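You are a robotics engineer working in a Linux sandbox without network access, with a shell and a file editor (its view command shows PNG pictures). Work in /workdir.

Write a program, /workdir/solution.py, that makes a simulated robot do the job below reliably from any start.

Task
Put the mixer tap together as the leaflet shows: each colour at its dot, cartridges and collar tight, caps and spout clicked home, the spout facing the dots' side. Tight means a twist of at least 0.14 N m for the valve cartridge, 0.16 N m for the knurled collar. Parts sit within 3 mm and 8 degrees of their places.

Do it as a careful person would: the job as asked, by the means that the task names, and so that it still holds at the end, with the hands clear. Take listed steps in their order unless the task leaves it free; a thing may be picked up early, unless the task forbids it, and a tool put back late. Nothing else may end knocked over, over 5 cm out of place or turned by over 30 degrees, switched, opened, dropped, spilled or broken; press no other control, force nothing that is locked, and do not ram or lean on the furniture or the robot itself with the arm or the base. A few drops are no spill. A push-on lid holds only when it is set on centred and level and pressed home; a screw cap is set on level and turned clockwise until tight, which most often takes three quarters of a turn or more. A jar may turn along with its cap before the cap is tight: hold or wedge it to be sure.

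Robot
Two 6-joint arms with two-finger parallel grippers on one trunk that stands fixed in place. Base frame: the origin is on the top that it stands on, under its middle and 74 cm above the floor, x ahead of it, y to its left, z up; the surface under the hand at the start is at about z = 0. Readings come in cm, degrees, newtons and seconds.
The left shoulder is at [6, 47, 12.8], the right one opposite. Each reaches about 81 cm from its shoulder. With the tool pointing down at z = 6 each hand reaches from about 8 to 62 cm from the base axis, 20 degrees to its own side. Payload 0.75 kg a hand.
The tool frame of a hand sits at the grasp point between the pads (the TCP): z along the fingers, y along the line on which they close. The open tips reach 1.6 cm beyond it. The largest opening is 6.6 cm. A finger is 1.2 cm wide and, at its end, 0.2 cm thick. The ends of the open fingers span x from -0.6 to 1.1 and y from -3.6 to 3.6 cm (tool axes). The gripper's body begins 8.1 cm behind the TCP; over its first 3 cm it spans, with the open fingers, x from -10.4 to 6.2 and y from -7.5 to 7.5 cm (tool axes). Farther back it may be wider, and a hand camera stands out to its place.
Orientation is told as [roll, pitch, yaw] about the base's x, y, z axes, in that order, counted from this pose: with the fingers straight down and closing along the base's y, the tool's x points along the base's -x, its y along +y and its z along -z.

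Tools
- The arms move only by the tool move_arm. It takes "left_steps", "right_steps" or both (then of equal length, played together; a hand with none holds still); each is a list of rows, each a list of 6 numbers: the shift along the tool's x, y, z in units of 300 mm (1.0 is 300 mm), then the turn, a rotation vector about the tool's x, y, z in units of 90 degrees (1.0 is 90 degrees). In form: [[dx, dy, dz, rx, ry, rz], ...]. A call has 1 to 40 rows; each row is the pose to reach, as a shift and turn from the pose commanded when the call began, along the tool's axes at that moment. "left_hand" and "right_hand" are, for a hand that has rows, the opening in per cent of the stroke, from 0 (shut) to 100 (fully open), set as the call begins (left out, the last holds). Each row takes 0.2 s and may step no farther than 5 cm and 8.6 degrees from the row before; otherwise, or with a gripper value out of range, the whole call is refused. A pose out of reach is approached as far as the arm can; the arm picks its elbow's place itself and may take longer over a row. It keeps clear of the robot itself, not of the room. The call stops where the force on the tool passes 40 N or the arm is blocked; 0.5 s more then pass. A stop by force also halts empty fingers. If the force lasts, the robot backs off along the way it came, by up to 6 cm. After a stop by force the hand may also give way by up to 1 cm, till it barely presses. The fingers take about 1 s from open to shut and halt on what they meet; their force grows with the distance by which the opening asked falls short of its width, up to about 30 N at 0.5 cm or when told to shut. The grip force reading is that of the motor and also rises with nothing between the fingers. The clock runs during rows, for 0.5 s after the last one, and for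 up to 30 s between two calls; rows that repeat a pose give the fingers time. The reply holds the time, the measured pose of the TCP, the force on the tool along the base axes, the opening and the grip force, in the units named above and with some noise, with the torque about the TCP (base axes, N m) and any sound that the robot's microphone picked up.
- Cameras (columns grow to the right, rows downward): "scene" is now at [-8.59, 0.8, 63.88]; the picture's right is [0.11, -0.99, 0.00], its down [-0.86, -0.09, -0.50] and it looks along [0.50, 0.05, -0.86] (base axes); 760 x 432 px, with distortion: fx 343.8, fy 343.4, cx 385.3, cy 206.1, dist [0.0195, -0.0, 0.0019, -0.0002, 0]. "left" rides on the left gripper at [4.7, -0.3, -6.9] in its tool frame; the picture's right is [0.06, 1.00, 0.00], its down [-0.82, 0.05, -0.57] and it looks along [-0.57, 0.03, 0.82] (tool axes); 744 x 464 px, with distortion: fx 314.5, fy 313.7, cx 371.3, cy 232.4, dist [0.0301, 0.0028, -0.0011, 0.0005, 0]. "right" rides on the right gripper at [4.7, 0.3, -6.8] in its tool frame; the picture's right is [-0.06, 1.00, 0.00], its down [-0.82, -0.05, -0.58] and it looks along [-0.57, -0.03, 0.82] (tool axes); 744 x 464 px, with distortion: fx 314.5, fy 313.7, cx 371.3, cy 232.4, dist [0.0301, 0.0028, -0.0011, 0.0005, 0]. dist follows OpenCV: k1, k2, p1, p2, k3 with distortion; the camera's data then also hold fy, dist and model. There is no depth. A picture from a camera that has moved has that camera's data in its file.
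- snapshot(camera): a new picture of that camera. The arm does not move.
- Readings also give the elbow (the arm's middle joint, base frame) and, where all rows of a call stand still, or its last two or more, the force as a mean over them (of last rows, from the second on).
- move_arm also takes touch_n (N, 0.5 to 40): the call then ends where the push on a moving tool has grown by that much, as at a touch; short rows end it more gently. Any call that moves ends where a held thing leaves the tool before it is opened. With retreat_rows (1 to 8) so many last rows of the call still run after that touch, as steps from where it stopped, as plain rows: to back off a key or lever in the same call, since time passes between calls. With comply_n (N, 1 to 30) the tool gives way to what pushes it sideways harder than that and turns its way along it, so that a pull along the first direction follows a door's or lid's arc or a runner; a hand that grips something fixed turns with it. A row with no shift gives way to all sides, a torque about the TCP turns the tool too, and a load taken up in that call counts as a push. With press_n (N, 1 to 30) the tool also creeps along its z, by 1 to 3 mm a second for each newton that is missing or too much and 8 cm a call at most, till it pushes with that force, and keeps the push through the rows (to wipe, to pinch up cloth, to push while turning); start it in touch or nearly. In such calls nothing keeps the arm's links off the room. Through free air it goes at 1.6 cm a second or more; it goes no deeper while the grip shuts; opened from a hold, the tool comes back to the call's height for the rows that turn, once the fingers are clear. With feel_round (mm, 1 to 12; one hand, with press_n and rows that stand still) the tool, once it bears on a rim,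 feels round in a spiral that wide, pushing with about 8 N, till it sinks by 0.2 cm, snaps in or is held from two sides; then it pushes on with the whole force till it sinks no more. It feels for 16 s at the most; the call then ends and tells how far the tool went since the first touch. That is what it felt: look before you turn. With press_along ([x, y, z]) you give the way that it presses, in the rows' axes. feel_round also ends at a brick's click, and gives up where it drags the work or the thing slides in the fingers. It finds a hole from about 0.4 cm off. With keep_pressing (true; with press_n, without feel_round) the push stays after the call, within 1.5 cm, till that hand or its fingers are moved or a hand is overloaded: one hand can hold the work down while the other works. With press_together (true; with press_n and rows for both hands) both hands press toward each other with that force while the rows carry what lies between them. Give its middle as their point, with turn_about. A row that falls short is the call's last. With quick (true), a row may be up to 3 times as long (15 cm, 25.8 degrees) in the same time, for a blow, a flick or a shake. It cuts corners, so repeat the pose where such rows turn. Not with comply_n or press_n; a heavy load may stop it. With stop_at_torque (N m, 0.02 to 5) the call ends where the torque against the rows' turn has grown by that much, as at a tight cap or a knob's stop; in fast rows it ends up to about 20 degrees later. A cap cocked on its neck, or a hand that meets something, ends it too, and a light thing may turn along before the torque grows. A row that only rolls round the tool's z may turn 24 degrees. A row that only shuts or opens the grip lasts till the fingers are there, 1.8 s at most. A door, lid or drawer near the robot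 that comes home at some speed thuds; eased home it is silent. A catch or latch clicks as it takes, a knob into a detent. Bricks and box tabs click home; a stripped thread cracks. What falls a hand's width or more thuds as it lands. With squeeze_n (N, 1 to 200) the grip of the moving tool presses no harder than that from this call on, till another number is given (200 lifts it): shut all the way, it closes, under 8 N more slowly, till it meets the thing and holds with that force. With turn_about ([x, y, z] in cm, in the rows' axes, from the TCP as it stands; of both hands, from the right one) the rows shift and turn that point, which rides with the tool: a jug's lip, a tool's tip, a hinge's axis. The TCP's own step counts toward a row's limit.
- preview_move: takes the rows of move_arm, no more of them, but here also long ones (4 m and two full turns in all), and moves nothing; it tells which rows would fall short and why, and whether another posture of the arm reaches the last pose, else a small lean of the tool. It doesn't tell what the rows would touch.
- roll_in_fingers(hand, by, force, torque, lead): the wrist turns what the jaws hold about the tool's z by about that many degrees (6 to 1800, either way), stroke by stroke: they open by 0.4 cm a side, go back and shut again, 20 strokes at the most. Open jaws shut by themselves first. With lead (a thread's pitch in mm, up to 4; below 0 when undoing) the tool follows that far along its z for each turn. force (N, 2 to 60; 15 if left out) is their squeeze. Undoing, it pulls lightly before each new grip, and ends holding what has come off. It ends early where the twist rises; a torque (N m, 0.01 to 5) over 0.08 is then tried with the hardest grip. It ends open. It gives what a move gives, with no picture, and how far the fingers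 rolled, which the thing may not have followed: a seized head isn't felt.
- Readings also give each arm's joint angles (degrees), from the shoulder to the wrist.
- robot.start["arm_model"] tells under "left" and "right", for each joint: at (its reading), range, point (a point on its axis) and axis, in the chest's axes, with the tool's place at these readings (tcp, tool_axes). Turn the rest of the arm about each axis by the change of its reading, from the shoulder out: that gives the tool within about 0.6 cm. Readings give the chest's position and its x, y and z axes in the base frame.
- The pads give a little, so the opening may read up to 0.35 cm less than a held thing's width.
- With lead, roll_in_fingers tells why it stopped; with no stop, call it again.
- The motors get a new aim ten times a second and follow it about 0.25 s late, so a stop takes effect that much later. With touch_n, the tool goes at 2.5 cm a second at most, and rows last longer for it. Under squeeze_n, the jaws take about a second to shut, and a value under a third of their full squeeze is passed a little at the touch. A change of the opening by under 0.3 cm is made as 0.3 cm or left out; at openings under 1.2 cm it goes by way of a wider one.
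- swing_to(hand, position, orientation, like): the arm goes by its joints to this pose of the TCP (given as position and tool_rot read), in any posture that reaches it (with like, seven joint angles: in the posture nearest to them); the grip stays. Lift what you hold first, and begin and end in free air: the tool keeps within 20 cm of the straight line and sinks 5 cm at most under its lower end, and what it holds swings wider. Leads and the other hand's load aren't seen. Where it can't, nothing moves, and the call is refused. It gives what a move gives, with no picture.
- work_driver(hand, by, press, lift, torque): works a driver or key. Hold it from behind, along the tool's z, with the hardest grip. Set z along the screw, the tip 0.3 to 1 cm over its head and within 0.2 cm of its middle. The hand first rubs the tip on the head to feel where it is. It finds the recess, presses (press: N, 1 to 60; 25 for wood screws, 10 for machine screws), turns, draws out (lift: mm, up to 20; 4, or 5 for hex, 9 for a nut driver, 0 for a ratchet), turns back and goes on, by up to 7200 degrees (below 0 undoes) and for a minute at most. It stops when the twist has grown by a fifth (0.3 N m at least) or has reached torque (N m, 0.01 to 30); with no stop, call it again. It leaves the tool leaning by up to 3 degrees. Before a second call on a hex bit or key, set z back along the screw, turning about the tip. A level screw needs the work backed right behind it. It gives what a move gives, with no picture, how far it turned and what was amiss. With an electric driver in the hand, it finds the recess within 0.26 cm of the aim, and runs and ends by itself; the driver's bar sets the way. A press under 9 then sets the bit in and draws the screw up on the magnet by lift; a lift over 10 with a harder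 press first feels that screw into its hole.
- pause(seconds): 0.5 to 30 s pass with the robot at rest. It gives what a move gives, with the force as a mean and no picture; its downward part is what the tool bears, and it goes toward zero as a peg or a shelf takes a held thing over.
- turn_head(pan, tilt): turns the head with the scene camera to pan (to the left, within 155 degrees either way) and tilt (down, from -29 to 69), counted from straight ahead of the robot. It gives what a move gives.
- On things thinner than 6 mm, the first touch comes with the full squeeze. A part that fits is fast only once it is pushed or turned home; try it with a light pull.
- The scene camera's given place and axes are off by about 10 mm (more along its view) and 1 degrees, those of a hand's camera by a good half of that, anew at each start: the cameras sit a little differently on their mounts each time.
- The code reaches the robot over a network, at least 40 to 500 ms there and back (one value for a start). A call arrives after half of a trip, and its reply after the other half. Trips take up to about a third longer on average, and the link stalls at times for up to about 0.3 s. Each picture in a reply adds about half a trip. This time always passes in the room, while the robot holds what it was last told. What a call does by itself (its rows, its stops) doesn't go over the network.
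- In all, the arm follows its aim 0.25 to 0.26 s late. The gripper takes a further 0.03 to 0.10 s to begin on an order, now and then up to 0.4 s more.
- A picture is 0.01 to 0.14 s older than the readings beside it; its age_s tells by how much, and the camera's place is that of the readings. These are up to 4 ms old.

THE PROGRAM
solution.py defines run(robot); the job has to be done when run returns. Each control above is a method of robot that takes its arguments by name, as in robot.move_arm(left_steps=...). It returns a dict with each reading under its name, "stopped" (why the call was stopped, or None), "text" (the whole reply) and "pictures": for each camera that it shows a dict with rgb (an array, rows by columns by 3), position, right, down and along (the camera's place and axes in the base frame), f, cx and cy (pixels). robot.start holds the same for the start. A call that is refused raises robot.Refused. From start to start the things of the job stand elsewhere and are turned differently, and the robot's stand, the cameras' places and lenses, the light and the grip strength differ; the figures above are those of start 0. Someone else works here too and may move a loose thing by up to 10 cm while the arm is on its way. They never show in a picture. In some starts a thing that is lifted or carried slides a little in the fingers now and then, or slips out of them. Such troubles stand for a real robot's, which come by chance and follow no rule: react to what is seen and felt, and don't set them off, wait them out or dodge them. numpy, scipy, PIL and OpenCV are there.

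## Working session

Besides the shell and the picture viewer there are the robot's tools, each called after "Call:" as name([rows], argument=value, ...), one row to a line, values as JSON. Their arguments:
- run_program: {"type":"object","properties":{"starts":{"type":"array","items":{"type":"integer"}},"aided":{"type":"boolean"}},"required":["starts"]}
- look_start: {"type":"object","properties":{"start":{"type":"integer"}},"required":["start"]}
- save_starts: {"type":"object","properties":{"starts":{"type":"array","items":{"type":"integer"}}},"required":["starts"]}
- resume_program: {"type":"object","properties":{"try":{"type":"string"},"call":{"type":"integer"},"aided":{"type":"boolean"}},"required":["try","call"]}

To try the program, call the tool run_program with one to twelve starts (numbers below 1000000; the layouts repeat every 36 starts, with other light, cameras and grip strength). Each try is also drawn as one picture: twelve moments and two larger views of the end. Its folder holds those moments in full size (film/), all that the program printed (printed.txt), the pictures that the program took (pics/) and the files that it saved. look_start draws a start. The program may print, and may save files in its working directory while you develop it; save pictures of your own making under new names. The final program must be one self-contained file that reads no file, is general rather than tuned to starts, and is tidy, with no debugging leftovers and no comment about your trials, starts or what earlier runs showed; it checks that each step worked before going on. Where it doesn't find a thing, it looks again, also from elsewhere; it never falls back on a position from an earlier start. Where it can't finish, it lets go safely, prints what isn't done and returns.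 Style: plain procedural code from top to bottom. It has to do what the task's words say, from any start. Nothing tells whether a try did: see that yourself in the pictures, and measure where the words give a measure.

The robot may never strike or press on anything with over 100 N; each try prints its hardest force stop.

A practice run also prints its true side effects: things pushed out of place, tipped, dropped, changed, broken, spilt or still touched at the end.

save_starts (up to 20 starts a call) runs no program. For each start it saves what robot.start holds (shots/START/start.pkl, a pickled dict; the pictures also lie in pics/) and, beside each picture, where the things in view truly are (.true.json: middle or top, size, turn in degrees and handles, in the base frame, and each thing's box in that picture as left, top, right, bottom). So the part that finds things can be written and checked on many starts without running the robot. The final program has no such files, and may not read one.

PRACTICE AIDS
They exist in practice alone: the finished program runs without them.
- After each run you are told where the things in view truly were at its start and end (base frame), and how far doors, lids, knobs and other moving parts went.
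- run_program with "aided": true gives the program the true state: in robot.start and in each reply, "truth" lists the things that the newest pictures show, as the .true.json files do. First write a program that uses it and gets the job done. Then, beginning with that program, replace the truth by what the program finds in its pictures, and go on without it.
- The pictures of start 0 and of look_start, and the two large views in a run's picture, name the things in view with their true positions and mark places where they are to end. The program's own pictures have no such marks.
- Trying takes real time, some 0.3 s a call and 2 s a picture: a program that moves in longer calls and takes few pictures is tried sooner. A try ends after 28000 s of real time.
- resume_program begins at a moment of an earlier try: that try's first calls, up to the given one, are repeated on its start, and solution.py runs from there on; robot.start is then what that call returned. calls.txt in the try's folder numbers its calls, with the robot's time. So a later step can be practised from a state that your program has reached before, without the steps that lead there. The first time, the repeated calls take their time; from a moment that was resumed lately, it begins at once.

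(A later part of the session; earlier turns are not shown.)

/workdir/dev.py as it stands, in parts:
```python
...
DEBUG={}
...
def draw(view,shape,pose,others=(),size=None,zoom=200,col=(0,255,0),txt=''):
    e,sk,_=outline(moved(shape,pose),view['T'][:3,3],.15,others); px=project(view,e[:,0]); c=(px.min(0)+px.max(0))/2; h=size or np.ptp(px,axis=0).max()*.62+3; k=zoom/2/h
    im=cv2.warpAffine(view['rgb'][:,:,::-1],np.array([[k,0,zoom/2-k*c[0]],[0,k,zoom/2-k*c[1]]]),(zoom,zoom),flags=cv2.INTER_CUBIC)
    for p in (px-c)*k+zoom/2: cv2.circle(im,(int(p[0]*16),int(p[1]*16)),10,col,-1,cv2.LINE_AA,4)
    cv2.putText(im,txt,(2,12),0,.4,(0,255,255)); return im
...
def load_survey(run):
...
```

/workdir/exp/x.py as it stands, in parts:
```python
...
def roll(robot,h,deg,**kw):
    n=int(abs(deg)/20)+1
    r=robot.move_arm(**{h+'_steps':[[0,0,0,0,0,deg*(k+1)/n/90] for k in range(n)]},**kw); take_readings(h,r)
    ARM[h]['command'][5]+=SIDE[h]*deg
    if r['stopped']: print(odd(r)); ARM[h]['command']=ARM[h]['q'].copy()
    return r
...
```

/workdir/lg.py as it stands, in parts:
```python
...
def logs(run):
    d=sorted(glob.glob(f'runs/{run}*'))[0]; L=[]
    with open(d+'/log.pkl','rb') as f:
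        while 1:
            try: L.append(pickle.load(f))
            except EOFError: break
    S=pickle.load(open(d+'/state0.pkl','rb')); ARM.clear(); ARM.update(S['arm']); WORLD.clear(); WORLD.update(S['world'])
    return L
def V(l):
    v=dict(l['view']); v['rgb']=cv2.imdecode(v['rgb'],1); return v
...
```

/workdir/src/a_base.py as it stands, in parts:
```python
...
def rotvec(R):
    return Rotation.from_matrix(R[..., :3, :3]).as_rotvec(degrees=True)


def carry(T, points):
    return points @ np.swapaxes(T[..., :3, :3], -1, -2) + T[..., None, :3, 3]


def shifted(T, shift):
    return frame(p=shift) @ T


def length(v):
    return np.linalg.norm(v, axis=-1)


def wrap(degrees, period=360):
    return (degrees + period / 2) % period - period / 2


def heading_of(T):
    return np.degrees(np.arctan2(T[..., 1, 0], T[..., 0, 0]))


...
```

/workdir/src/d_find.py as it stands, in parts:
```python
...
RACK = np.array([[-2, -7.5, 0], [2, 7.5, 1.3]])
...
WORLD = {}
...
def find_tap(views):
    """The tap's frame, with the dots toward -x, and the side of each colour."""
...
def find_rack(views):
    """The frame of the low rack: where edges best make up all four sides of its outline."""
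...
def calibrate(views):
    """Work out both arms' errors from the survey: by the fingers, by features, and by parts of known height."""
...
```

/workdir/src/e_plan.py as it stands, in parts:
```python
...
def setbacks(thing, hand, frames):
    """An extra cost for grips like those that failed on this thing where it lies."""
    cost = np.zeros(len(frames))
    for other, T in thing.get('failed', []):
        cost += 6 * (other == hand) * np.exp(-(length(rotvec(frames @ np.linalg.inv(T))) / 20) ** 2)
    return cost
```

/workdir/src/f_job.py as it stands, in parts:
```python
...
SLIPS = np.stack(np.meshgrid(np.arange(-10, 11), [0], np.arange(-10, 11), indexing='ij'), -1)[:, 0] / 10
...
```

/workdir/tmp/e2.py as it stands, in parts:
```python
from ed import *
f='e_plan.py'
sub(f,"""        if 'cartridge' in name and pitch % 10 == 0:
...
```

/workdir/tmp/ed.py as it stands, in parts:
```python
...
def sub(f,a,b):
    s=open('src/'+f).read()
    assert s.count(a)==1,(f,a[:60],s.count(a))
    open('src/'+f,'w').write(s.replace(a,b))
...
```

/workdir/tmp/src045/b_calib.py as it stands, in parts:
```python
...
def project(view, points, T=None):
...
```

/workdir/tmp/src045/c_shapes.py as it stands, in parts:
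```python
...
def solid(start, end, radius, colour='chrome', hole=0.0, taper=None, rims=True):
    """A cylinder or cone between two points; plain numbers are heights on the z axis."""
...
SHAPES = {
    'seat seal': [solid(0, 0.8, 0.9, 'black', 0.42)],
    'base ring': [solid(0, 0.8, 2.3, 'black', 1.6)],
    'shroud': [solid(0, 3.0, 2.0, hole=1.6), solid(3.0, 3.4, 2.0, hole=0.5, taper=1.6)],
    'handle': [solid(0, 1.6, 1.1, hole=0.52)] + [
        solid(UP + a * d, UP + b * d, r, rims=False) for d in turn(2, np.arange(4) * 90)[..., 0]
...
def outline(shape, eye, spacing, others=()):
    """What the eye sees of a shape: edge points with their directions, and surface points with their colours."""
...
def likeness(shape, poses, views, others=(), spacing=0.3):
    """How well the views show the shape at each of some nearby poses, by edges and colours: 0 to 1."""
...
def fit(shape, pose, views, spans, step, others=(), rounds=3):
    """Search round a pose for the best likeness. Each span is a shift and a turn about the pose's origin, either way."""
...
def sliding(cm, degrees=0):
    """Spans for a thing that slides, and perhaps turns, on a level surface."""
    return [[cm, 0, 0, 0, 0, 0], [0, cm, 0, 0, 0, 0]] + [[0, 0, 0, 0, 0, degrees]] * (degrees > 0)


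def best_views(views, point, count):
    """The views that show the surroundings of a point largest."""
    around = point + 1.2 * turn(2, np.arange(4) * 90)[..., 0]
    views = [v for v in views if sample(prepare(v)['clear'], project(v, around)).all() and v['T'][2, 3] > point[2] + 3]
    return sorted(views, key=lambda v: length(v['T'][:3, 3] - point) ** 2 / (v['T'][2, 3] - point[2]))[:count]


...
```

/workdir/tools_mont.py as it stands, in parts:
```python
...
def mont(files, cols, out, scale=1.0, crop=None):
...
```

```bash
cd /workdir; cat src/d_find.py
```

```text
# ---------------------------------------------------------------- finding the things on the table

CELL = 0.3
TABLE = np.stack(np.meshgrid(np.arange(-6, 70, CELL), np.arange(-56, 70, CELL), [0.0], indexing='ij'), -1)[:, :, 0]
BOARD = np.array([[-5.1, -12, 0], [4.2, 12, 2.4]])
SHEET = np.array([21, 29.7, 0])  # the leaflet's upper corner
RACK = np.array([[-2, -7.5, 0], [2, 7.5, 1.3]])
TYPICAL_LIKENESS = {'strainer': 0.7, 'spout seal': 0.65, 'red cartridge': 0.35, 'blue cartridge': 0.35, 'red cap': 0.6,
                    'blue cap': 0.6, 'base ring': 0.5, 'seat seal': 0.65, 'collar': 0.58, 'handle': 0.42, 'shroud': 0.53,
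                    'bush': 0.65, 'spout': 0.4}
LANDMARKS = ['strainer', 'spout seal', 'red cap', 'blue cap'] + ['seat seal', 'base ring'] * 2
WORLD = {}


def blurred(image, cm):
    return cv2.GaussianBlur(image, (0, 0), cm / CELL)


def peaks(evidence, count, apart):
    """The places on the table with the most evidence."""
    evidence, least, spots = evidence.copy(), 0.02 * evidence.max(), []
    while len(spots) < count and evidence.max() > least:
        spots.append(TABLE.reshape(-1, 3)[evidence.argmax()])
        evidence[length(TABLE - spots[-1]) < apart] = 0
    return spots


def patches(image, size):
    return np.maximum(blurred(image, size) - blurred(image, size + 2), 0)


def likely_spots(name, plan, cells, count, thorough):
    """Where the plan view has a patch of edges and of the colours that suit a thing; for chrome, or to be thorough,
    also where it has edges of any colour, or crisp ones."""
    shape = SHAPES['stand' if name == 'spout' else name]
    size, labels = 0.8 * max(s['radii'][0] for s in shape), {LABEL[s['colour']] for s in shape if s['colour'] in LABEL}
    edges, spots = patches(plan[..., 0], size) * cells, []
    if labels:
        spots += peaks(edges * np.prod([patches(plan[..., label], size) for label in labels], 0), count, 2)
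    if thorough or not labels:
        crisp = patches(np.abs(plan[..., 0] - blurred(plan[..., 0], 0.5)), 1.2)
        spots += peaks(edges, 2 * count, 2) + peaks(crisp * cells, count, 2)
    return spots


def yawed(angles):
    return frame(turn(2, np.array(angles, float)))


def resting_poses(name):
    """The ways in which a thing may be lying about, with its middle over the origin."""
    if 'cartridge' in name:
        return np.r_[yawed(range(0, 360, 15)) @ frame(turn(1, 90), [-2.9, 0, 1.35]), yawed([0])]
    if name == 'spout':
        return yawed(range(0, 360, 10)) @ frame(turn(1, 3), [-0.07, 0, 0])
    return yawed({'handle': range(0, 90, 10), 'bosses': range(-90, 90, 6)}.get(name, [0]))


def recognise(name, spot, views, reach=1.0):
    """The likeliest pose of a thing near a spot, and its likeness."""
    shape, near, rests = SHAPES[name], best_views(views, spot, 4), resting_poses(name)
    core = [s for s in shape if length(s['T'][:2, 3]) + length(s['T'][:2, 2]) < 0.01]
    if name in ('handle', 'spout'):
        pose, score = fit(core, frame(p=spot), near, sliding(reach), 0.2, rounds=1)
        spot, reach = pose[:3, 3], 0.2
        if score < 0.15:
            return pose, 0
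    pose = max((fit(shape, shifted(rest, spot), near, sliding(reach), 0.2, rounds=1) for rest in rests), key=lambda f: f[1])[0]
    return fit(shape, pose, near, sliding(0.3, 6 * (len(rests) > 1)), 0.12)


def middle_of(name, pose):
    return carry(pose, np.mean([s['T'][:3, 3] + s['T'][:3, 2] * s['height'] / 2 for s in SHAPES[name]], 0)[None])[0]


def sight_landmarks(views, things, reach):
    """Sightings of the things' middles, each measured in one view alone, and their heights."""
    sightings, heights = [], {}
    for thing in things:
        name, pose, landmark, rows = thing['name'], thing['pose'], -1 - len(heights), []
        for view in best_views(views, pose[:3, 3], 10):
            own, score = fit(SHAPES[name], pose, [view], sliding(reach), 0.15)
            seen = (middle_of(name, own) - view['T'][:3, 3]) @ view['T'][:3, :3]
            if score > 0.4:
                rows.append([view['number'], landmark, *(seen[:2] / seen[2])])
        if len(rows) >= 2:
            sightings, heights[landmark] = sightings + rows, middle_of(name, pose)[2]
    return np.array(sightings).reshape(-1, 4), heights


def find_leaflet(points):
    """The leaflet's frame (x along its foot from its middle, y up its face), from the features on it."""
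    points = points[points[:, 2] > 1]
    trios = points[np.random.default_rng(0).integers(len(points), size=(400, 3))]
    normals = np.cross(trios[:, 1] - trios[:, 0], trios[:, 2] - trios[:, 0])
    flat = np.abs(((points - trios[:, :1]) * normals[:, None]).sum(2)) < 0.4 * length(normals)[:, None]
    points = points[flat[flat.sum(1).argmax()]]
    normal = np.linalg.svd(points - points.mean(0))[2][2]
    normal *= np.sign(normal[2])
    foot = np.cross(UP, normal) / length(normal[:2])
    slope = np.cross(normal, foot)
    ends = np.percentile((points - points.mean(0)) @ foot, [1.5, 98.5])
    origin = points.mean(0) + foot * ends.mean() - slope * points[:, 2].mean() / slope[2]
    WORLD['leaflet'] = frame(np.c_[foot, slope, normal], origin)


def centre_leaflet(views):
    """Shift the leaflet's frame along its foot till both side edges lie on steps from white to the browner room."""
    shifts, steps = np.arange(-4, 4, 0.1), 0
    for way in (-1, 1):
        strip = carry(WORLD['leaflet'], np.stack(np.meshgrid(shifts + way * SHEET[0], np.arange(1, 14, 0.5), [0]), -1)[:, :, 0])
        for view in views:
            pixels = project(view, strip)
            colours, seen = np.log(sample(view['rgb'], pixels) + 10.0), sample(prepare(view)['clear'], pixels)
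            paleness = 2 * colours[..., 2] - colours[..., 0]
            steps += way * ((paleness[:, :-6] - paleness[:, 6:]).clip(-0.4, 0.4) * seen[:, :-6] * seen[:, 6:]).sum(0)
    WORLD['leaflet'] = WORLD['leaflet'] @ frame(p=[shifts[steps.argmax() + 3], 0, 0])


def within(T, low, high):
    """The cells of the table within a rectangle that lies along the x axis of T."""
    offset = (TABLE - T[:3, 3]) @ turn(2, heading_of(T))[:, :2]
    return ((offset > low) & (offset < high)).all(-1)


def open_table():
    """The cells of the table where loose things can lie."""
    cells = ~within(WORLD['leaflet'], [1 - SHEET[0], 0], [SHEET[0] - 1, 40]) & (length(TABLE) > 6)
    for hand in SIDE:
        offset = (TABLE - shoulder(hand))[..., :2]
        cells &= (length(offset) > 11.5) & ((offset[..., 0] > 0) | (offset[..., 1] * SIDE[hand] > 8))
    for name, corners in (('tap', BOARD), ('rack', RACK)):
        if name in WORLD:
            cells &= ~within(WORLD[name], *corners[:, :2])
    return cells


def find_tap(views):
    """The tap's frame, with the dots toward -x, and the side of each colour."""
    brass = blurred(plan_view(views, TABLE + 5.5 * UP)[..., LABEL['brass']] * open_table(), 1.2)
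    tap, score = max((recognise('bosses', spot, views, 1.6) for spot in peaks(brass, 7, 4)), key=lambda f: f[1])
    for pose in tap @ yawed([0, 180]):
        dots = carry(pose, np.array([[[-4 + dx, y, 2.4] for dx in (-0.4, 0, 0.4)] for y in (-BOSS_SPACING, BOSS_SPACING)]))
        shares = plan_view(views, dots).mean(1)[:, [LABEL['red'], LABEL['blue']]]
        red = int(shares[1, 0] + shares[0, 1] > shares[0, 0] + shares[1, 1])
        if score > 0.15 and min(shares[red, 0], shares[1 - red, 1]) > 0.15:
            WORLD.update(tap=pose, bosses={'red': (2 * red - 1) * BOSS_SPACING, 'blue': (1 - 2 * red) * BOSS_SPACING, 'middle': 0})
    DEBUG['tap'] = score, shares  # DEBUG


def find_rack(views):
    """The frame of the low rack: where edges best make up all four sides of its outline."""
    edges = plan_view(views, TABLE + RACK[1, 2] * UP)[..., 0]
    edges, half, tries = (edges - blurred(edges, 1)) * open_table(), RACK[1, :2], []
    for yaw in range(-90, 90, 3):
        offset = CELL * np.stack(np.meshgrid(*[np.arange(-28, 29)] * 2, indexing='ij'), -1) @ turn(2, yaw)[:2, :2]
        sides = [(np.abs(offset[..., k] - way * half[k]) < 0.35) & (np.abs(offset[..., 1 - k]) < half[1 - k])
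                 for k in (0, 1) for way in (-1, 1)]
        sides = np.array([cv2.filter2D(edges, -1, side / side.sum()) for side in sides])
        score = sides.min(0) + sides.mean(0)
        tries.append((score.max(), frame(turn(2, yaw), TABLE.reshape(-1, 3)[score.argmax()])))
    DEBUG['rack'] = max(t[0] for t in tries)  # DEBUG
    WORLD['rack'] = max(tries, key=lambda t: t[0])[1]


def footprint(name, pose, margin):
    """The cells of the table under and round a thing."""
    cells = np.zeros(TABLE.shape[:2], bool)
    for s in moved(SHAPES[name], pose):
        for point in carry(s['T'], np.linspace(0, s['height'], 3)[:, None] * UP):
            cells |= length((TABLE - point)[..., :2]) < s['radii'][0] + margin
    return cells


def find_things(views, names, known=(), area=True, count=10, standards=(0.75, 0.45)):
    """Search the table for things of these names, apart from the known ones: first for those that show clearly, then
    more thoroughly, and asking for less likeness, for the rest. Returns those that were found."""
    missing, found, plans, tries = list(names), list(known), {}, []
    for thorough, standard in enumerate(standards):
        cells = open_table() & area
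        for thing in found:
            cells &= ~footprint(thing['name'], thing['pose'], 0.3)
        for name in dict.fromkeys(missing):
            level = 3.2 if name == 'shroud' else 1.1
            if level not in plans:
                plans[level] = plan_view(views, TABLE + level * UP)
            spots = likely_spots(name, plans[level], cells, count, thorough)
            tries += [(*recognise(name, spot, views, 1.8), name) for spot in spots]
        DEBUG['tries'] = tries  # DEBUG
        for pose, score, name in sorted(tries, key=lambda t: -t[1] / TYPICAL_LIKENESS[t[2]]):
            apart = all(length((middle_of(name, pose) - middle_of(thing['name'], thing['pose']))[:2]) > 2.2 for thing in found)
            if name in missing and apart and score > standard * TYPICAL_LIKENESS[name]:
                found.append({'name': name, 'pose': pose})
                found[-1]['score'] = score / TYPICAL_LIKENESS[name]  # DEBUG
                missing.remove(name)
    return found[len(known):]


def calibrate(views):
    """Work out both arms' errors from the survey: by the fingers, by features, and by parts of known height."""
    for hand in SIDE:
        sight_fingers(hand, [view for view in views if view['hand'] == hand])
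    for number, view in enumerate(views):
        view['number'] = number
    features = match_features(views)
    find_leaflet(adjust(views, features, {}))
    for reach in (2, 0.6):
        sightings, heights = sight_landmarks(views, find_things(views, LANDMARKS, count=4, standards=[0.45]), reach)
        find_leaflet(adjust(views, np.r_[features, sightings], heights))
    centre_leaflet(views)
```

```bash
cd /workdir; cat src/b_calib.py; cat st.sh build.sh; cat exp/res.py; cat tmp/ed.py; cat lg.py; ls; nproc
```

```text
# ---------------------------------------------------------------- cameras

FOCAL = 314
FINGER_EDGES = np.array([[[0.87, 0.155, 1.67], [1.52, 1.62, -1.6]],
                         [[0.87, -0.01, 1.67], [-0.12, -0.015, 1.66]],
                         [[-0.12, -0.015, 1.66], [-1.32, 0.32, -1.6]]])


def stated_pose(picture):
    U, _, V = np.linalg.svd(np.array([picture['right'], picture['down'], picture['along']]).T)
    return frame(U @ V, picture['position'])


def look(robot, hand):
    """A picture by a hand's camera, together with its lens and the place that it was taken from."""
    arm, picture = ARM[hand], robot.snapshot(camera=hand)['pictures'][hand]
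    arm['q'] = inverse(hand, stated_pose(picture) @ np.linalg.inv(arm['stated mount']))
    return {'hand': hand, 'q': arm['q'], 'width': arm['width'], 'T': flange(hand, arm['q']) @ arm['mount'],
            'rgb': np.ascontiguousarray(picture['rgb']), 'focal': np.array([picture['f'], picture.get('fy', picture['f'])]),
            'centre': np.array([picture['cx'], picture['cy']]), 'dist': np.array(picture.get('dist', [0] * 5), float)}


def project(view, points, T=None):
    T = view['T'] if T is None else T
    P = (points - T[:3, 3]) @ T[:3, :3]
    u = np.clip(P[..., :2] / np.maximum(P[..., 2:], 0.1), -3, 3)
    k1, k2, p1, p2 = view['dist'][:4]
    r = (u ** 2).sum(-1, keepdims=True)
    u = u * (1 + k1 * r + k2 * r * r + 2 * (u * [p2, p1]).sum(-1, keepdims=True)) + r * [p2, p1]
    return u * view['focal'] + view['centre']


def undistort(view, pixels):
    K = np.c_[np.r_[np.diag(view['focal']), [[0, 0]]], np.r_[view['centre'], 1]]
    return cv2.undistortPoints(np.array(pixels, float).reshape(-1, 1, 2), K, view['dist']).reshape(-1, 2)


def sample(image, pixels):
    flat = pixels.reshape(-1, 2)
    grid = np.zeros((len(flat) // 256 + 1, 256, 2), np.float32)
    grid.reshape(-1, 2)[:len(flat)] = flat
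    values = cv2.remap(image, grid, None, cv2.INTER_NEAREST if image.dtype == np.uint8 else cv2.INTER_LINEAR)
    return values.reshape((-1,) + image.shape[2:])[:len(flat)].reshape(pixels.shape[:-1] + image.shape[2:])


def finger_edges(width, shares):
    """Points on the edges of both fingers that a hand camera sees in outline: finger, edge, point, xyz."""
    points = FINGER_EDGES[:, None, 0] + np.array(shares)[:, None] * (FINGER_EDGES[:, None, 1] - FINGER_EDGES[:, None, 0])
    return np.array([(points + [0, width / 2, 0]) * [1, side, 1] for side in (-1, 1)])


def clear_pixels(view, margin=4):
    """1 where the picture shows something other than the camera's own fingers."""
    mask = np.ones(view['rgb'].shape[:2], np.uint8)
    for outer, _, inner in project(view, finger_edges(view['width'], [0, 1]), ARM[view['hand']]['mount']):
        beyond = [edge[0] + 1500 * (edge[1] - edge[0]) / length(edge[1] - edge[0]) for edge in (inner, outer)]
        cv2.fillPoly(mask, [np.array([outer[0], inner[0]] + beyond, np.int32)], 0)
    return cv2.erode(mask, np.ones((2 * margin + 1, 2 * margin + 1), np.uint8))


def sight_fingers(hand, views):
    """Find how the camera sits on the hand from the outline of the open fingers."""
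    view, stated = views[0], ARM[hand]['stated mount']
    mean = np.mean([np.log(v['rgb'].mean(2) + 20) for v in views], 0).astype(np.float32)
    shares = np.linspace(0.1, 0.9, 14)
    points = finger_edges(FULL_OPENING, shares)
    along = project(view, finger_edges(FULL_OPENING, shares + 0.01), stated) - project(view, points, stated)
    outward = along[..., ::-1] * [1, -1] / length(along)[..., None] * np.outer([1, -1], [-1, 1, 1])[..., None, None]
    points, outward = points.reshape(-1, 3), outward.reshape(-1, 2)
    shifts = np.stack(np.meshgrid(*[np.arange(-1.6, 1.61, 0.1)] * 2, np.arange(-3.6, 3.61, 0.3)), -1).reshape(-1, 3)
    shifts = shifts @ stated[:3, :3].T
    pixels = project(view, points - shifts[:, None], stated)
    soft = cv2.GaussianBlur(mean, (0, 0), 3)
    contrast = np.minimum(sample(soft, pixels - 5 * outward), sample(soft, pixels + 5 * outward)) > 0
    contrast = contrast * np.clip(sample(soft, pixels + 5 * outward) - sample(soft, pixels - 5 * outward), -1, 1)
    x = np.r_[shifts[contrast.sum(1).argmax()], 0, 0, 0]
    soft = np.exp(cv2.GaussianBlur(mean, (0, 0), 1))
    for reach in (12, 6, 3):
        pixels, steps = project(view, points, stated_with(hand, x)), np.arange(-reach, reach + 0.01, 0.1)
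        rise = cv2.GaussianBlur(np.gradient(sample(soft, pixels[:, None] + steps[:, None] * outward[:, None]), axis=1), (0, 0), 5, sigmaY=0.01)
        edge = pixels + steps[rise.argmax(1), None] * outward

        def misfit(x, edge=edge):
            return ((project(view, points, stated_with(hand, x)) - edge) * outward).sum(1)
        x = least_squares(lambda x: np.r_[misfit(x), x / [3, 3, 3, 1, 1, 1]], x, loss='cauchy', f_scale=reach / 6).x
    good = np.abs(misfit(x)) < 0.8
    ARM[hand].update({'errors': np.r_[np.zeros(12), x], 'mount': stated_with(hand, x), 'finger misfit': lambda x: misfit(x)[good]})


def stated_with(hand, x):
    stated = ARM[hand]['stated mount']
    return frame(twist(x)[:3, :3] @ stated[:3, :3], stated[:3, 3] + x[:3])


def match_features(views):
    """Features seen in three views or more: a row for each sighting, with view, feature and direction."""
    sift, spots, looks = cv2.SIFT_create(1800, contrastThreshold=0.008, edgeThreshold=8, enable_precise_upscale=True), [], []
    for view in views:
        keys, words = sift.detectAndCompute(cv2.cvtColor(view['rgb'], cv2.COLOR_RGB2GRAY), clear_pixels(view, 9))
        spots.append(undistort(view, [key.pt for key in keys]))
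        looks.append(np.sqrt(words / np.maximum(words.sum(1, keepdims=True), 1)))
    first, links = np.cumsum([0] + [len(s) for s in spots]), []
    for i in range(len(views)):
        for j in range(i):
            alike = looks[i] @ looks[j].T
            a, b = np.arange(len(alike)), alike.argmax(1)
            best, mutual = alike[a, b], alike.max(0)[b]
            alike[a, b] = 0
            keep = (best >= mutual) & (1 - best < 0.52 * (1 - alike.max(1)))
            a, b = a[keep], b[keep]
            if len(a) >= 15:
                fits = cv2.findEssentialMat(spots[i][a], spots[j][b], np.eye(3), cv2.RANSAC, 0.999, 1 / FOCAL, 300)[1]
                if fits is not None and fits.sum() >= 15:
                    links.append(np.c_[first[i] + a, first[j] + b][fits[:, 0] > 0])
    links = np.concatenate(links)
    feature = connected_components(coo_matrix((np.ones(len(links)), links.T), (first[-1],) * 2), directed=False)[1]
    seen_in = np.repeat(np.arange(len(views)), np.diff(first))
    sightings = np.bincount(feature)
    distinct = np.bincount(np.unique(np.c_[feature, seen_in], axis=0)[:, 0])
    keep = ((sightings >= 3) & (sightings == distinct))[feature]
    return np.c_[seen_in, feature, np.concatenate(spots)][keep]


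def camera_poses(views, x):
    """Where the views were taken, given the errors x: for each arm those of its base, its joints and its camera."""
    poses, q = np.zeros((len(views), 4, 4)), np.array([view['q'] for view in views])
    for hand, part in zip(SIDE, x.reshape(2, 18)):
        ARM[hand].update(errors=part, base=frame(p=shoulder(hand)) @ twist(part[:6]) @ frame(p=-shoulder(hand)),
                         offset=part[6:12], mount=stated_with(hand, part[12:]))
        own = [view['hand'] == hand for view in views]
        poses[own] = flange(hand, q[own]) @ ARM[hand]['mount']
    return poses


def adjust(views, sightings, heights):
    """Bundle adjustment of both arms' errors. Some features lie at known heights.
    Returns the places of the features that were found well."""
    seen_in, directions = sightings[:, 0].astype(int), sightings[:, 2:]
    names, feature = np.unique(sightings[:, 1], return_inverse=True)
    known, level = np.isin(names, list(heights)), np.array([heights.get(name, 0.0) for name in names])
    spread = np.tile([.3, .3, .5, .5, .5, .5, .01, 1, 1, 3, 2, 4, 3, 3, 3, .7, .7, .7], 2)

    def prior(x):
        return np.r_[x / spread, ARM['left']['finger misfit'](x[12:18]) / 0.4, ARM['right']['finger misfit'](x[30:]) / 0.4]
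    x = np.r_[ARM['left']['errors'], ARM['right']['errors']]
    T, points = camera_poses(views, x)[seen_in], np.zeros((len(names), 3))
    rays = np.einsum('nij,nj->ni', T[:, :3, :3], np.c_[directions, np.ones(len(T))])
    points[feature] = T[:, :3, 3] + rays * (T[:, 2, 3] / np.maximum(-rays[:, 2], 0.2))[:, None]
    gather = coo_matrix((np.ones(len(T)), (feature, np.arange(len(T))))).tocsr()
    for step in range(36):
        scale, nudges = max(30 * 0.8 ** step, 0.5), x + np.eye(len(x)) * 1e-4
        moved = np.array([camera_poses(views, nudge) for nudge in nudges])
        T = camera_poses(views, x)
        turns = Rotation.from_matrix((moved[..., :3, :3] @ np.swapaxes(T[:, :3, :3], 1, 2)).reshape(-1, 3, 3)).as_rotvec()
        motion = np.concatenate([moved[..., :3, 3] - T[:, :3, 3], turns.reshape(len(x), -1, 3)], -1).transpose(1, 2, 0) / 1e-4
        R, sight = T[seen_in, :3, :3], points[feature] - T[seen_in, :3, 3]
        P = np.einsum('nji,nj->ni', R, sight)
        depth = np.maximum(P[:, 2:], 3)
        miss = FOCAL * (P[:, :2] / depth - directions)
        weight = 2.5 / np.sqrt(1 + (length(miss) / (scale + known[feature])) ** 2)
        by_point = np.concatenate([np.broadcast_to(np.eye(2), (len(P), 2, 2)), -(P[:, :2] / depth)[..., None]], 2)
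        by_point = by_point * (FOCAL * weight / depth[:, 0])[:, None, None] @ np.swapaxes(R, 1, 2)
        by_x = np.concatenate([-by_point, np.cross(by_point, sight[:, None])], 2) @ motion[seen_in]
        miss = miss * weight[:, None]
        V, W, g = [(gather @ (np.swapaxes(by_point, 1, 2) @ M).reshape(len(P), -1)).reshape(len(names), 3, -1)
                   for M in (by_point, by_x, miss[..., None])]
        above = points[:, 2] - level
        firmness = known * 100 / (scale ** 2 + (3 * above) ** 2)
        V[:, 2, 2] += firmness
        g[:, 2, 0] += firmness * above
        V = np.linalg.inv(V + 0.02 * np.eye(3))
        A = np.r_[by_x.reshape(-1, len(x)), (np.array([prior(nudge) for nudge in nudges]) - prior(x)).T / 1e-4]
        Y, W = (V @ W).reshape(-1, len(x)), W.reshape(-1, len(x))
        change = np.linalg.solve(A.T @ A - W.T @ Y, Y.T @ g.ravel() - A.T @ np.r_[miss.ravel(), prior(x)])
        points -= np.clip((V @ g)[..., 0] + (Y @ change).reshape(-1, 3), -8, 8)
        x = x + change
    for view, T in zip(views, camera_poses(views, x)):
        view['T'] = T
    DEBUG.update(x=x, error=length(miss) / weight, seen_in=seen_in, known=known[feature], points=points, above=above[known])  # DEBUG
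    return points[(gather @ (length(miss) / weight > 1.5) == 0) & (np.trace(V, axis1=1, axis2=2) < 0.5)]
st () 
{ 
    awk -v a="== step $2 " -v b="== step" 'index($0,a)==1{f=1;next} f&&index($0,b)==1{exit} f' runs/$1/notes.txt | grep -v "route" | cut -c1-${3:-130}
}
cd /workdir; cat src/[a-y]_*.py exp/dbg.py $1 > solution.py; python3 -m py_compile solution.py

import glob
def run(robot):
    DEBUG['aided'] = 'truth' in robot.start
    now = robot.start['time_s']
    for d in sorted(glob.glob('/workdir/runs/0[3-9]*') + glob.glob('/workdir/runs/1*'))[::-1]:
        if not os.path.exists(d + '/calls.txt') or not os.path.exists(d + '/notes.txt'): continue
        T = {int(l.split()[0]): float(l.split()[1]) for l in open(d + '/calls.txt') if l[0].isdigit()}
        hit = [int(l.split()[2]) for l in open(d + '/notes.txt') if l.startswith('== step') and l.split()[2] != '99' and not (l.split()[2] == '0' and open(d + '/notes.txt').read(7) == 'resumed') and abs(T.get(int(l.split()[4]), -9) - now) < 0.7]
        if hit: break
    else: print('no state for', now); return
    S = pickle.load(open(d + '/state%d.pkl' % hit[0], 'rb')); ARM.update(S['arm']); WORLD.update(S['world']); DEBUG['calls'] = S['calls']
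    robot = Spy(robot); note('resumed', d, hit)
    for thing in WORLD['things']: thing.pop('failed', None)
    checkpoint(robot, 0)
    work(robot, hit[0])
import sys
def sub(f,a,b):
    s=open('src/'+f).read()
    assert s.count(a)==1,(f,a[:60],s.count(a))
    open('src/'+f,'w').write(s.replace(a,b))
def func(f,name,new):
    import re
    s=open('src/'+f).read(); m=re.search(r'^def %s\(.*?(?=^\n\n\S|\Z)'%name,s,re.S|re.M); assert m,name
    open('src/'+f,'w').write(s[:m.start()]+new.strip('\n')+'\n'+s[m.end():])
from dev import *
def logs(run):
    d=sorted(glob.glob(f'runs/{run}*'))[0]; L=[]
    with open(d+'/log.pkl','rb') as f:
        while 1:
            try: L.append(pickle.load(f))
            except EOFError: break
    S=pickle.load(open(d+'/state0.pkl','rb')); ARM.clear(); ARM.update(S['arm']); WORLD.clear(); WORLD.update(S['world'])
    return L
def V(l):
    v=dict(l['view']); v['rgb']=cv2.imdecode(v['rgb'],1); return v
def tile(l,zoom=240,size=None,outl=True):
    v=V(l); n=l.get('name') or l['boss']+' boss'; sh=SHAPES[n]; pose=l['pose'] if 'pose' in l else WORLD['seats'][v['hand'],l['boss']]
    if n=='spout': sh=sh+SHAPES['spigot']; im=v['rgb'][:,:,::-1].copy(); e=outline(moved(sh,pose),v['T'][:3,3],.15)[0]; [cv2.circle(im,(int(p[0]),int(p[1])),1,(0,255,0),-1) for p in project(v,e[:,0]).clip(-1e3,1e3)]; return cv2.resize(im[:,140:604],(zoom,zoom),interpolation=cv2.INTER_AREA)[::-1,::-1].copy()
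    im=draw(v,sh,pose,size=size,zoom=zoom)[::-1,::-1].copy(); cv2.putText(im,'%s %d'%(l['tag'],l['calls']),(2,12),0,.4,(0,255,255)); return im
if __name__=='__main__':
    L=logs(sys.argv[1]); ims=[tile(l,size=None if l['tag']=='seat' else 75 if 'ring' not in l['name'] and 'handle' not in l['name'] and 'collar' not in l['name'] else 110) for l in L if eval(sys.argv[2],dict(n=l.get('name',''),t=l['tag'],c=l['calls']))]
    mont(ims[:int(sys.argv[3]) if len(sys.argv)>3 else 24],6,'tmp/m.png',1)
__pycache__
an.py
ba.py
build.sh
dev.py
exp
fing.py
fing2.py
fr.py
geo.py
kin.py
lg.py
lm.py
meas.py
mkcal.py
pics
plot.py
runs
shots
show_ba.py
showlog.py
solution.py
src
st.sh
start0
t1.py
t10.py
t11.py
t12.py
t13.py
t14.py
t15.py
t16.py
t17.py
t18.py
t19.py
t2.py
t20.py
t21.py
t22.py
t23.py
t24.py
t25.py
t26.py
t27.py
t28.py
t29.py
t3.py
t30.py
t31.py
t32.py
t33.py
t34.py
t4.py
t5.py
t6.py
t7.py
t8.py
t9.py
tmp
tools_mont.py
2
```

```bash
cd /workdir; cat t32.py; cat t30.py; cat an.py; ls tries | tail -30
```

```text
from lg import *
L=logs('046_start77'); S=[l for l in L if l['tag']=='locate' and l['name']=='red cartridge']
ims=[]
for l in (S[0],S[2]):
    v=V(l); im=v['rgb'][:,:,::-1].copy(); R=WORLD['rack']
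    for z in (0,1.3):
        c=carry(R,np.array([[-2,-7.5,z],[2,-7.5,z],[2,7.5,z],[-2,7.5,z]])); cv2.polylines(im,[project(v,np.concatenate([np.linspace(c[k],c[(k+1)%4],20) for k in range(4)])).astype(np.int32)],True,(0,255,255*(z==0)),1)
    ims.append(im)
cv2.imwrite('tmp/m.png',np.hstack(ims)); print(WORLD['rack'][:3,3],heading_of(WORLD['rack']),WORLD['tap'][:3,3],(np.linalg.inv(WORLD['rack'])@S[0]['pose'])[:3,2:].T)
for d in sorted(glob.glob('runs/04[56]*')):
    S=pickle.load(open(d+'/state0.pkl','rb'))['world']; print(d[5:],(np.linalg.inv(S['tap'])@S['rack'])[:2,3],'%.0f %.1f'%(heading_of(S['rack']),heading_of(S['tap'])),end='; ')
from dev import *
for r in sys.argv[1:]:
    t0=time.time(); V=load_survey(r); calibrate(V); t1=time.time(); find_tap(V); find_rack(V); T=find_things(V,[n for n,_ in LEAFLET])
    print(r,len(T),[(t['name'],round(t['score'],2)) for t in T[-3:]],'%.0f %.0f'%(t1-t0,time.time()-t1),flush=True)
import sys,glob,re,numpy as np
HOME={'seat seal':4.8,'red cartridge':8.1,'blue cartridge':8.1,'base ring':4.8,'shroud':6.9,'handle':9.4,'red cap':11.0,'blue cap':11.0,'strainer':4.8,'bush':5.9,'spout seal':7.0,'collar':7.1}
def vec(s): return [np.array(x.replace(',',' ').split(),float) for x in re.findall(r'\[([-\d., e]+)\]',s)]
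for d in sorted(glob.glob(f'runs/{sys.argv[1]}*')):
    steps=open(d+'/notes.txt').read().split('== step'); o=[]
    for st in steps[1:]:
        L=st.splitlines(); n=int(L[0].split()[0]); names=[k for k in list(HOME)+['spout'] for l in L[1:2] if l.startswith(k)]
        if not names: continue
        name=names[0]; f=[]
        pecks=[l for l in L if re.match(r'  down \d',l) and np.abs(vec(l)[0]).max()>0]
        if pecks: f.append('pecks%d'%len(pecks))
        for k in ('FAILED','STOP','found again','pop','thud','relay'): 
            if k in st and not (k=='relay' and st.count(k)<2): f.append(k+str(st.count(k)))
        for l in L:
            if l.startswith('  in hand') and np.abs(vec(l)[0]).max()>.2: f.append('shift%s'%vec(l)[0])
            if l.startswith('  screwed') and not 1000<int(l.split()[1])<1200: f.append('turned'+l.split()[1])
        if ('cap' in name or name=='spout') and 'snap' not in st: f.append('NOSNAP')
        P=[l for l in L if l.startswith('  placed') and vec(l)]
        if P and name in HOME:
            z=vec(P[-1])[0][2]; t=float(P[-1].split('tilt')[1].split()[0])
            if abs(z-HOME[name])>.12 or t>4: f.append('Z%.1f/t%d'%(z,t))
        if f: o.append('%d:%s %s'%(n,name[:2]+name[-3:],','.join(f)))
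    print(d[5:],steps[-1].splitlines()[0],'|',' | '.join(o),'|',open(d+'/printed.txt').read()[-300:].strip())ls: cannot access 'tries': No such file or directory
```

```bash
cd /workdir; cat dev.py | head -60; cat > tmp/e50.py <<'EOF'
from ed import *
sub('d_find.py',"""    WORLD['rack'] = max(tries, key=lambda t: t[0])[1]
""","""    rough, corners = max(tries, key=lambda t: t[0])[1], RACK[1] * [[1, 1, 1], [1, -1, 1], [-1, -1, 1], [-1, 1, 1]]
    brim = [solid(a, b, 0.02, rims=False) for a, b in zip(corners, np.roll(corners, 1, 0))]
    WORLD['rack'] = fit(brim, rough, best_views(views, rough[:3, 3], 8), sliding(0.6, 5), 0.15)[0]
    DEBUG['rough'] = rough  # DEBUG
""")
sub('e_plan.py',"""        cost += 6 * (other == hand) * np.exp(-(length(rotvec(frames @ np.linalg.inv(T))) / 20) ** 2)
""","""        near = np.exp(-(length((frames - T)[:, :3, 3]) / 1.5) ** 2)
        cost += near * (2 + 5 * (other == hand) * np.exp(-(length(rotvec(frames @ np.linalg.inv(T))) / 20) ** 2))
""")
EOF
PYTHONPATH=tmp python3 tmp/e50.py; sh build.sh
cat > t35.py <<'EOF'
from dev import *
for r in sys.argv[1:]:
    t0=time.time(); V=load_survey(r); calibrate(V); t1=time.time(); find_tap(V); find_rack(V)
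    f=lambda R:'%s %.1f'%((np.linalg.inv(WORLD['tap'])@R)[:2,3],wrap(heading_of(R)-heading_of(WORLD['tap']),180))
    print(r,f(DEBUG['rough']),'->',f(WORLD['rack']),'%.0f %.0f'%(t1-t0,time.time()-t1),flush=True)
EOF
(python3 t35.py 046_start77 046_start53 046_start54 046_start55 & python3 t35.py 046_start82 046_start88 046_start79 046_start81; wait)
```

```text
import pickle,sys,time,glob
for f in sorted(glob.glob('/workdir/src/[a-y]_*.py')): exec(compile(open(f).read(),f,'exec'))
from tools_mont import mont
np.set_printoptions(precision=2,suppress=True,linewidth=220)
DEBUG={}
def setup(start):
    for h in SIDE:
        T=read_tool(h,start); M=np.linalg.inv(T)@stated_pose(start['pictures'][h])
        ARM[h]={'base':np.eye(4),'offset':np.zeros(6),'tips':frame(p=[.38,0,1.6]),'stated mount':M,'mount':M,'width':6.6}
def load(s,tags='p'):
    D=pickle.load(open(f'runs/025_start{s}/log.pkl','rb')); setup(D['start'])
    return D,[view_of(l['cam'],l['pic']) for l in D['log'] if l['tag'] in tags]
NAMES=['seat seal','base ring','shroud','handle']*2+['strainer','bush','spout seal','red cartridge','red cap','blue cartridge','blue cap','collar']
def true_pose(n,t):
    c=np.array(t['centre'])
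    if 'cart' in n and t['tilt']>45: return frame(turn(2,t['yaw'])@turn(1,90),np.r_[c[:2],1.35]-2.9*turn(2,t['yaw'])[:,0])
    return frame(turn(2,t['yaw']),[c[0],c[1],0])
def draw(view,shape,pose,others=(),size=None,zoom=200,col=(0,255,0),txt=''):
    e,sk,_=outline(moved(shape,pose),view['T'][:3,3],.15,others); px=project(view,e[:,0]); c=(px.min(0)+px.max(0))/2; h=size or np.ptp(px,axis=0).max()*.62+3; k=zoom/2/h
    im=cv2.warpAffine(view['rgb'][:,:,::-1],np.array([[k,0,zoom/2-k*c[0]],[0,k,zoom/2-k*c[1]]]),(zoom,zoom),flags=cv2.INTER_CUBIC)
    for p in (px-c)*k+zoom/2: cv2.circle(im,(int(p[0]*16),int(p[1]*16)),10,col,-1,cv2.LINE_AA,4)
    cv2.putText(im,txt,(2,12),0,.4,(0,255,255)); return im
def seeing(views,p,n=6):
    V=[v for v in views if sample(prepare(v)['clear'],project(v,p+np.array([[1.5,0,0],[-1.5,0,0],[0,1.5,0],[0,-1.5,0]]))).all()]
    return sorted(V,key=lambda v:length(v['T'][:3,3]-p)**2/(v['T'][2,3]-p[2]))[:n]
XY=[[1,0,0,0,0,0],[0,1,0,0,0,0]]
def note(*a): print(*a)
def load31(s):
    D=pickle.load(open(f'runs/031_start{s}/survey.pkl','rb')); ARM.clear(); ARM.update(D['arm'])
    for v in D['views']: v['rgb']=cv2.imdecode(v['rgb'],1); v['hand']=v['camera']
    return D['views'],D['truth']
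S31=[1,2,3,4,5,6,7,8,9,15]
def pack(V): return [dict({k:x for k,x in v.items() if k not in('edges','colours','clear')},rgb=cv2.imencode('.png',v['rgb'])[1]) for v in V]
def unpack(V): return [dict(v,rgb=cv2.imdecode(v['rgb'],1)) for v in V]
def loadk(s,tag='k'):
    D=pickle.load(open(f'tmp/{tag}{s}.pkl','rb')); ARM.clear(); ARM.update(D['arm']); D['views']=unpack(D['views']); return D

def armstate(): return {h:{k:x for k,x in ARM[h].items() if k!='finger misfit'} for h in ARM}
def refingers(V):
    for h in SIDE:
        keep=dict(ARM[h]); sight_fingers(h,[v for v in V if v['hand']==h and v['width']>6.4][:13]); keep['finger misfit']=ARM[h]['finger misfit']; ARM[h]=keep
import json,os
def picture(f):
    j=json.load(open(f+'.json')); j['rgb']=cv2.imread(f+'.png')[:,:,::-1]; return j
def load_survey(run):
    d=sorted(glob.glob(f'runs/{run}*'))[0]; S=pickle.load(open(d+'/state0.pkl','rb')); ARM.clear(); WORLD.clear()
    for h in SIDE:
        M=S['arm'][h]['stated mount']; ARM[h]={'base':np.eye(4),'offset':np.zeros(6),'tips':frame(p=[.38,0,1.6]),'stated mount':M,'mount':M,'width':6.6,'load':None}
    fs=sorted((f[:-4] for f in os.listdir(d+'/pics') if f.endswith('png') and not f.startswith('000')),key=lambda f:int(f.split('_')[0]))[:26]
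    class R:
        def snapshot(s,camera): return {'pictures':{camera:picture(d+'/pics/'+s.f)}}
    r=R(); V=[]
    for f in fs: r.f=f; V.append(look(r,f.split('_')[1]))
    return V
046_start82 [10.48 26.46] 0.2 -> [10.42 26.42] 0.2 27 13
046_start77 [10.23 26.43] -2.8 -> [10.34 26.55] 0.2 31 12
046_start88 [10.51 26.23] -2.3 -> [10.49 26.29] 0.2 22 15
046_start53 [10.37 26.38] -0.6 -> [10.45 26.47] -0.2 28 14
046_start79 [10.09 26.54] 0.4 -> [10.21 26.52] 0.5 22 15
046_start54 [10.09 26.31] 0.3 -> [10.3  26.46] 0.4 23 13
046_start81 [10.52 26.22] 0.0 -> [10.52 26.4 ] -0.2 22 13
046_start55 [10.32 26.48] -0.9 -> [10.44 26.3 ] -0.1 23 13
```

```bash
cd /workdir; cat > t36.py <<'EOF'
from lg import *
ims=[]
SL=SLIPS.reshape(-1,3)
for d in sorted(glob.glob('runs/046*')):
    L=[l for l in logs(d[5:]) if l['tag']=='held' and l['name']=='spout seal']
    if not L: continue
    out=[]
    for sq in (0,1):
        first=None;o=[]
        for l in L:
            v=V(l); g=np.linalg.inv(l['tips'])@l['pose']; S=np.diag([1,min(1,(v['width']+.1)/2.5) if sq else 1,1,1])
            sc=likeness(SHAPES['spout seal'],l['tips']@shifted(S@g,SL),[v],(),.15); m=np.maximum(sc/max(sc.max(),.25)-.3,0).reshape(21,21)
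            if first is None: first=m
            match=cv2.filter2D(m,-1,first,borderType=cv2.BORDER_CONSTANT); slip=SL[((match+.3)*np.exp(-np.abs(SLIPS)@[.3,0,.1])).argmax()]
            o.append('%.1f,%.1f(%.2f|%.2f)'%(slip[0],slip[2],sc.max(),match.max()/(first**2).sum()))
            if sq and len(ims)<18 and len(o)<4: ims.append(draw(v,SHAPES['spout seal'],np.eye(4),size=70,zoom=240) if 0 else None); e=outline(SHAPES['spout seal'],carry(np.linalg.inv(l['tips']@S@g),v['T'][None,:3,3])[0],.15)[0]; px=project(v,carry(l['tips']@S@g,e[:,0])); c=px.mean(0);k=240/2/70; im=cv2.warpAffine(v['rgb'][:,:,::-1],np.array([[k,0,120-k*c[0]],[0,k,120-k*c[1]]]),(240,240),flags=cv2.INTER_CUBIC); [cv2.circle(im,(int(p[0]),int(p[1])),1,(0,255,0),-1) for p in (px-c)*k+120]; ims[-1]=im[::-1,::-1].copy()
        out.append(' '.join(o))
    print(d[-2:],'w',[round(l['view']['width'],1) for l in L],out[0],'||',out[1])
mont(ims,6,'tmp/m.png',1)
EOF
python3 t36.py
```

```text
53 w [1.8, 1.8, 1.8] 0.0,0.0(0.42|1.00) 0.1,0.0(0.39|1.33) 0.0,0.0(0.41|1.26) || 0.0,0.0(0.63|1.00) 0.1,0.0(0.60|1.04) 0.1,0.0(0.64|1.00)
54 w [1.4, 1.4, 1.4] 0.0,0.0(0.23|1.00) 0.0,0.0(0.28|0.98) 0.0,0.0(0.30|1.32) || 0.0,0.0(0.50|1.00) 0.0,0.0(0.62|0.82) 0.0,0.0(0.58|0.98)
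55 w [1.5, 1.5, 1.6, 1.6, 1.6] 0.0,0.0(0.22|1.00) 0.0,0.0(0.27|1.09) 0.0,0.1(0.27|1.53) 0.0,0.1(0.25|1.22) 0.1,0.0(0.28|1.58) || 0.0,0.0(0.35|1.00) 0.0,0.0(0.40|0.83) 0.0,0.1(0.61|0.85) 0.0,0.1(0.58|0.74) 0.0,0.1(0.56|0.92)
72 w [1.7, 1.7, 1.7] 0.0,0.0(0.31|1.00) 0.0,0.0(0.34|0.76) 0.0,0.0(0.36|0.86) || 0.0,0.0(0.50|1.00) 0.0,0.0(0.62|0.77) 0.0,0.0(0.57|0.87)
73 w [1.7, 1.7, 1.7] 0.0,0.0(0.28|1.00) 0.0,0.0(0.24|0.57) 0.0,0.0(0.34|0.86) || 0.0,0.0(0.55|1.00) 0.0,0.0(0.52|0.84) 0.0,0.0(0.61|0.96)
75 w [1.5, 1.5, 1.5] 0.0,0.0(0.27|1.00) 0.0,0.0(0.19|0.43) 0.0,0.0(0.25|0.82) || 0.0,0.0(0.48|1.00) 0.0,0.0(0.34|1.12) 0.0,0.0(0.39|1.04)
79 w [1.6, 1.6, 1.6] 0.0,0.0(0.26|1.00) 0.1,0.0(0.41|1.30) 0.1,0.0(0.46|1.30) || 0.0,0.0(0.50|1.00) 0.0,0.0(0.72|0.87) 0.0,0.0(0.74|0.94)
81 w [1.6, 1.6, 1.6] 0.0,0.0(0.29|1.00) 0.0,0.0(0.25|0.98) 0.0,0.0(0.36|1.11) || 0.0,0.0(0.55|1.00) 0.0,0.0(0.57|0.75) 0.0,0.0(0.60|0.86)
82 w [1.6, 1.6, 1.6] 0.0,0.0(0.34|1.00) 0.3,0.0(0.19|0.46) 0.2,0.0(0.18|0.43) || 0.0,0.0(0.59|1.00) 0.1,0.0(0.44|0.82) 0.1,0.0(0.37|0.97)
84 w [1.5, 1.5, 1.5] 0.0,0.0(0.35|1.00) 0.0,0.0(0.28|1.00) 0.0,0.0(0.37|1.19) || 0.0,0.0(0.68|1.00) 0.0,0.0(0.62|0.89) 0.0,0.0(0.64|1.04)
88 w [1.5, 1.5, 1.5] 0.0,0.0(0.29|1.00) 0.0,0.0(0.24|0.82) 0.0,0.0(0.29|1.08) || 0.0,0.0(0.57|1.00) 0.0,0.0(0.54|0.90) 0.0,0.0(0.55|1.06)
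```

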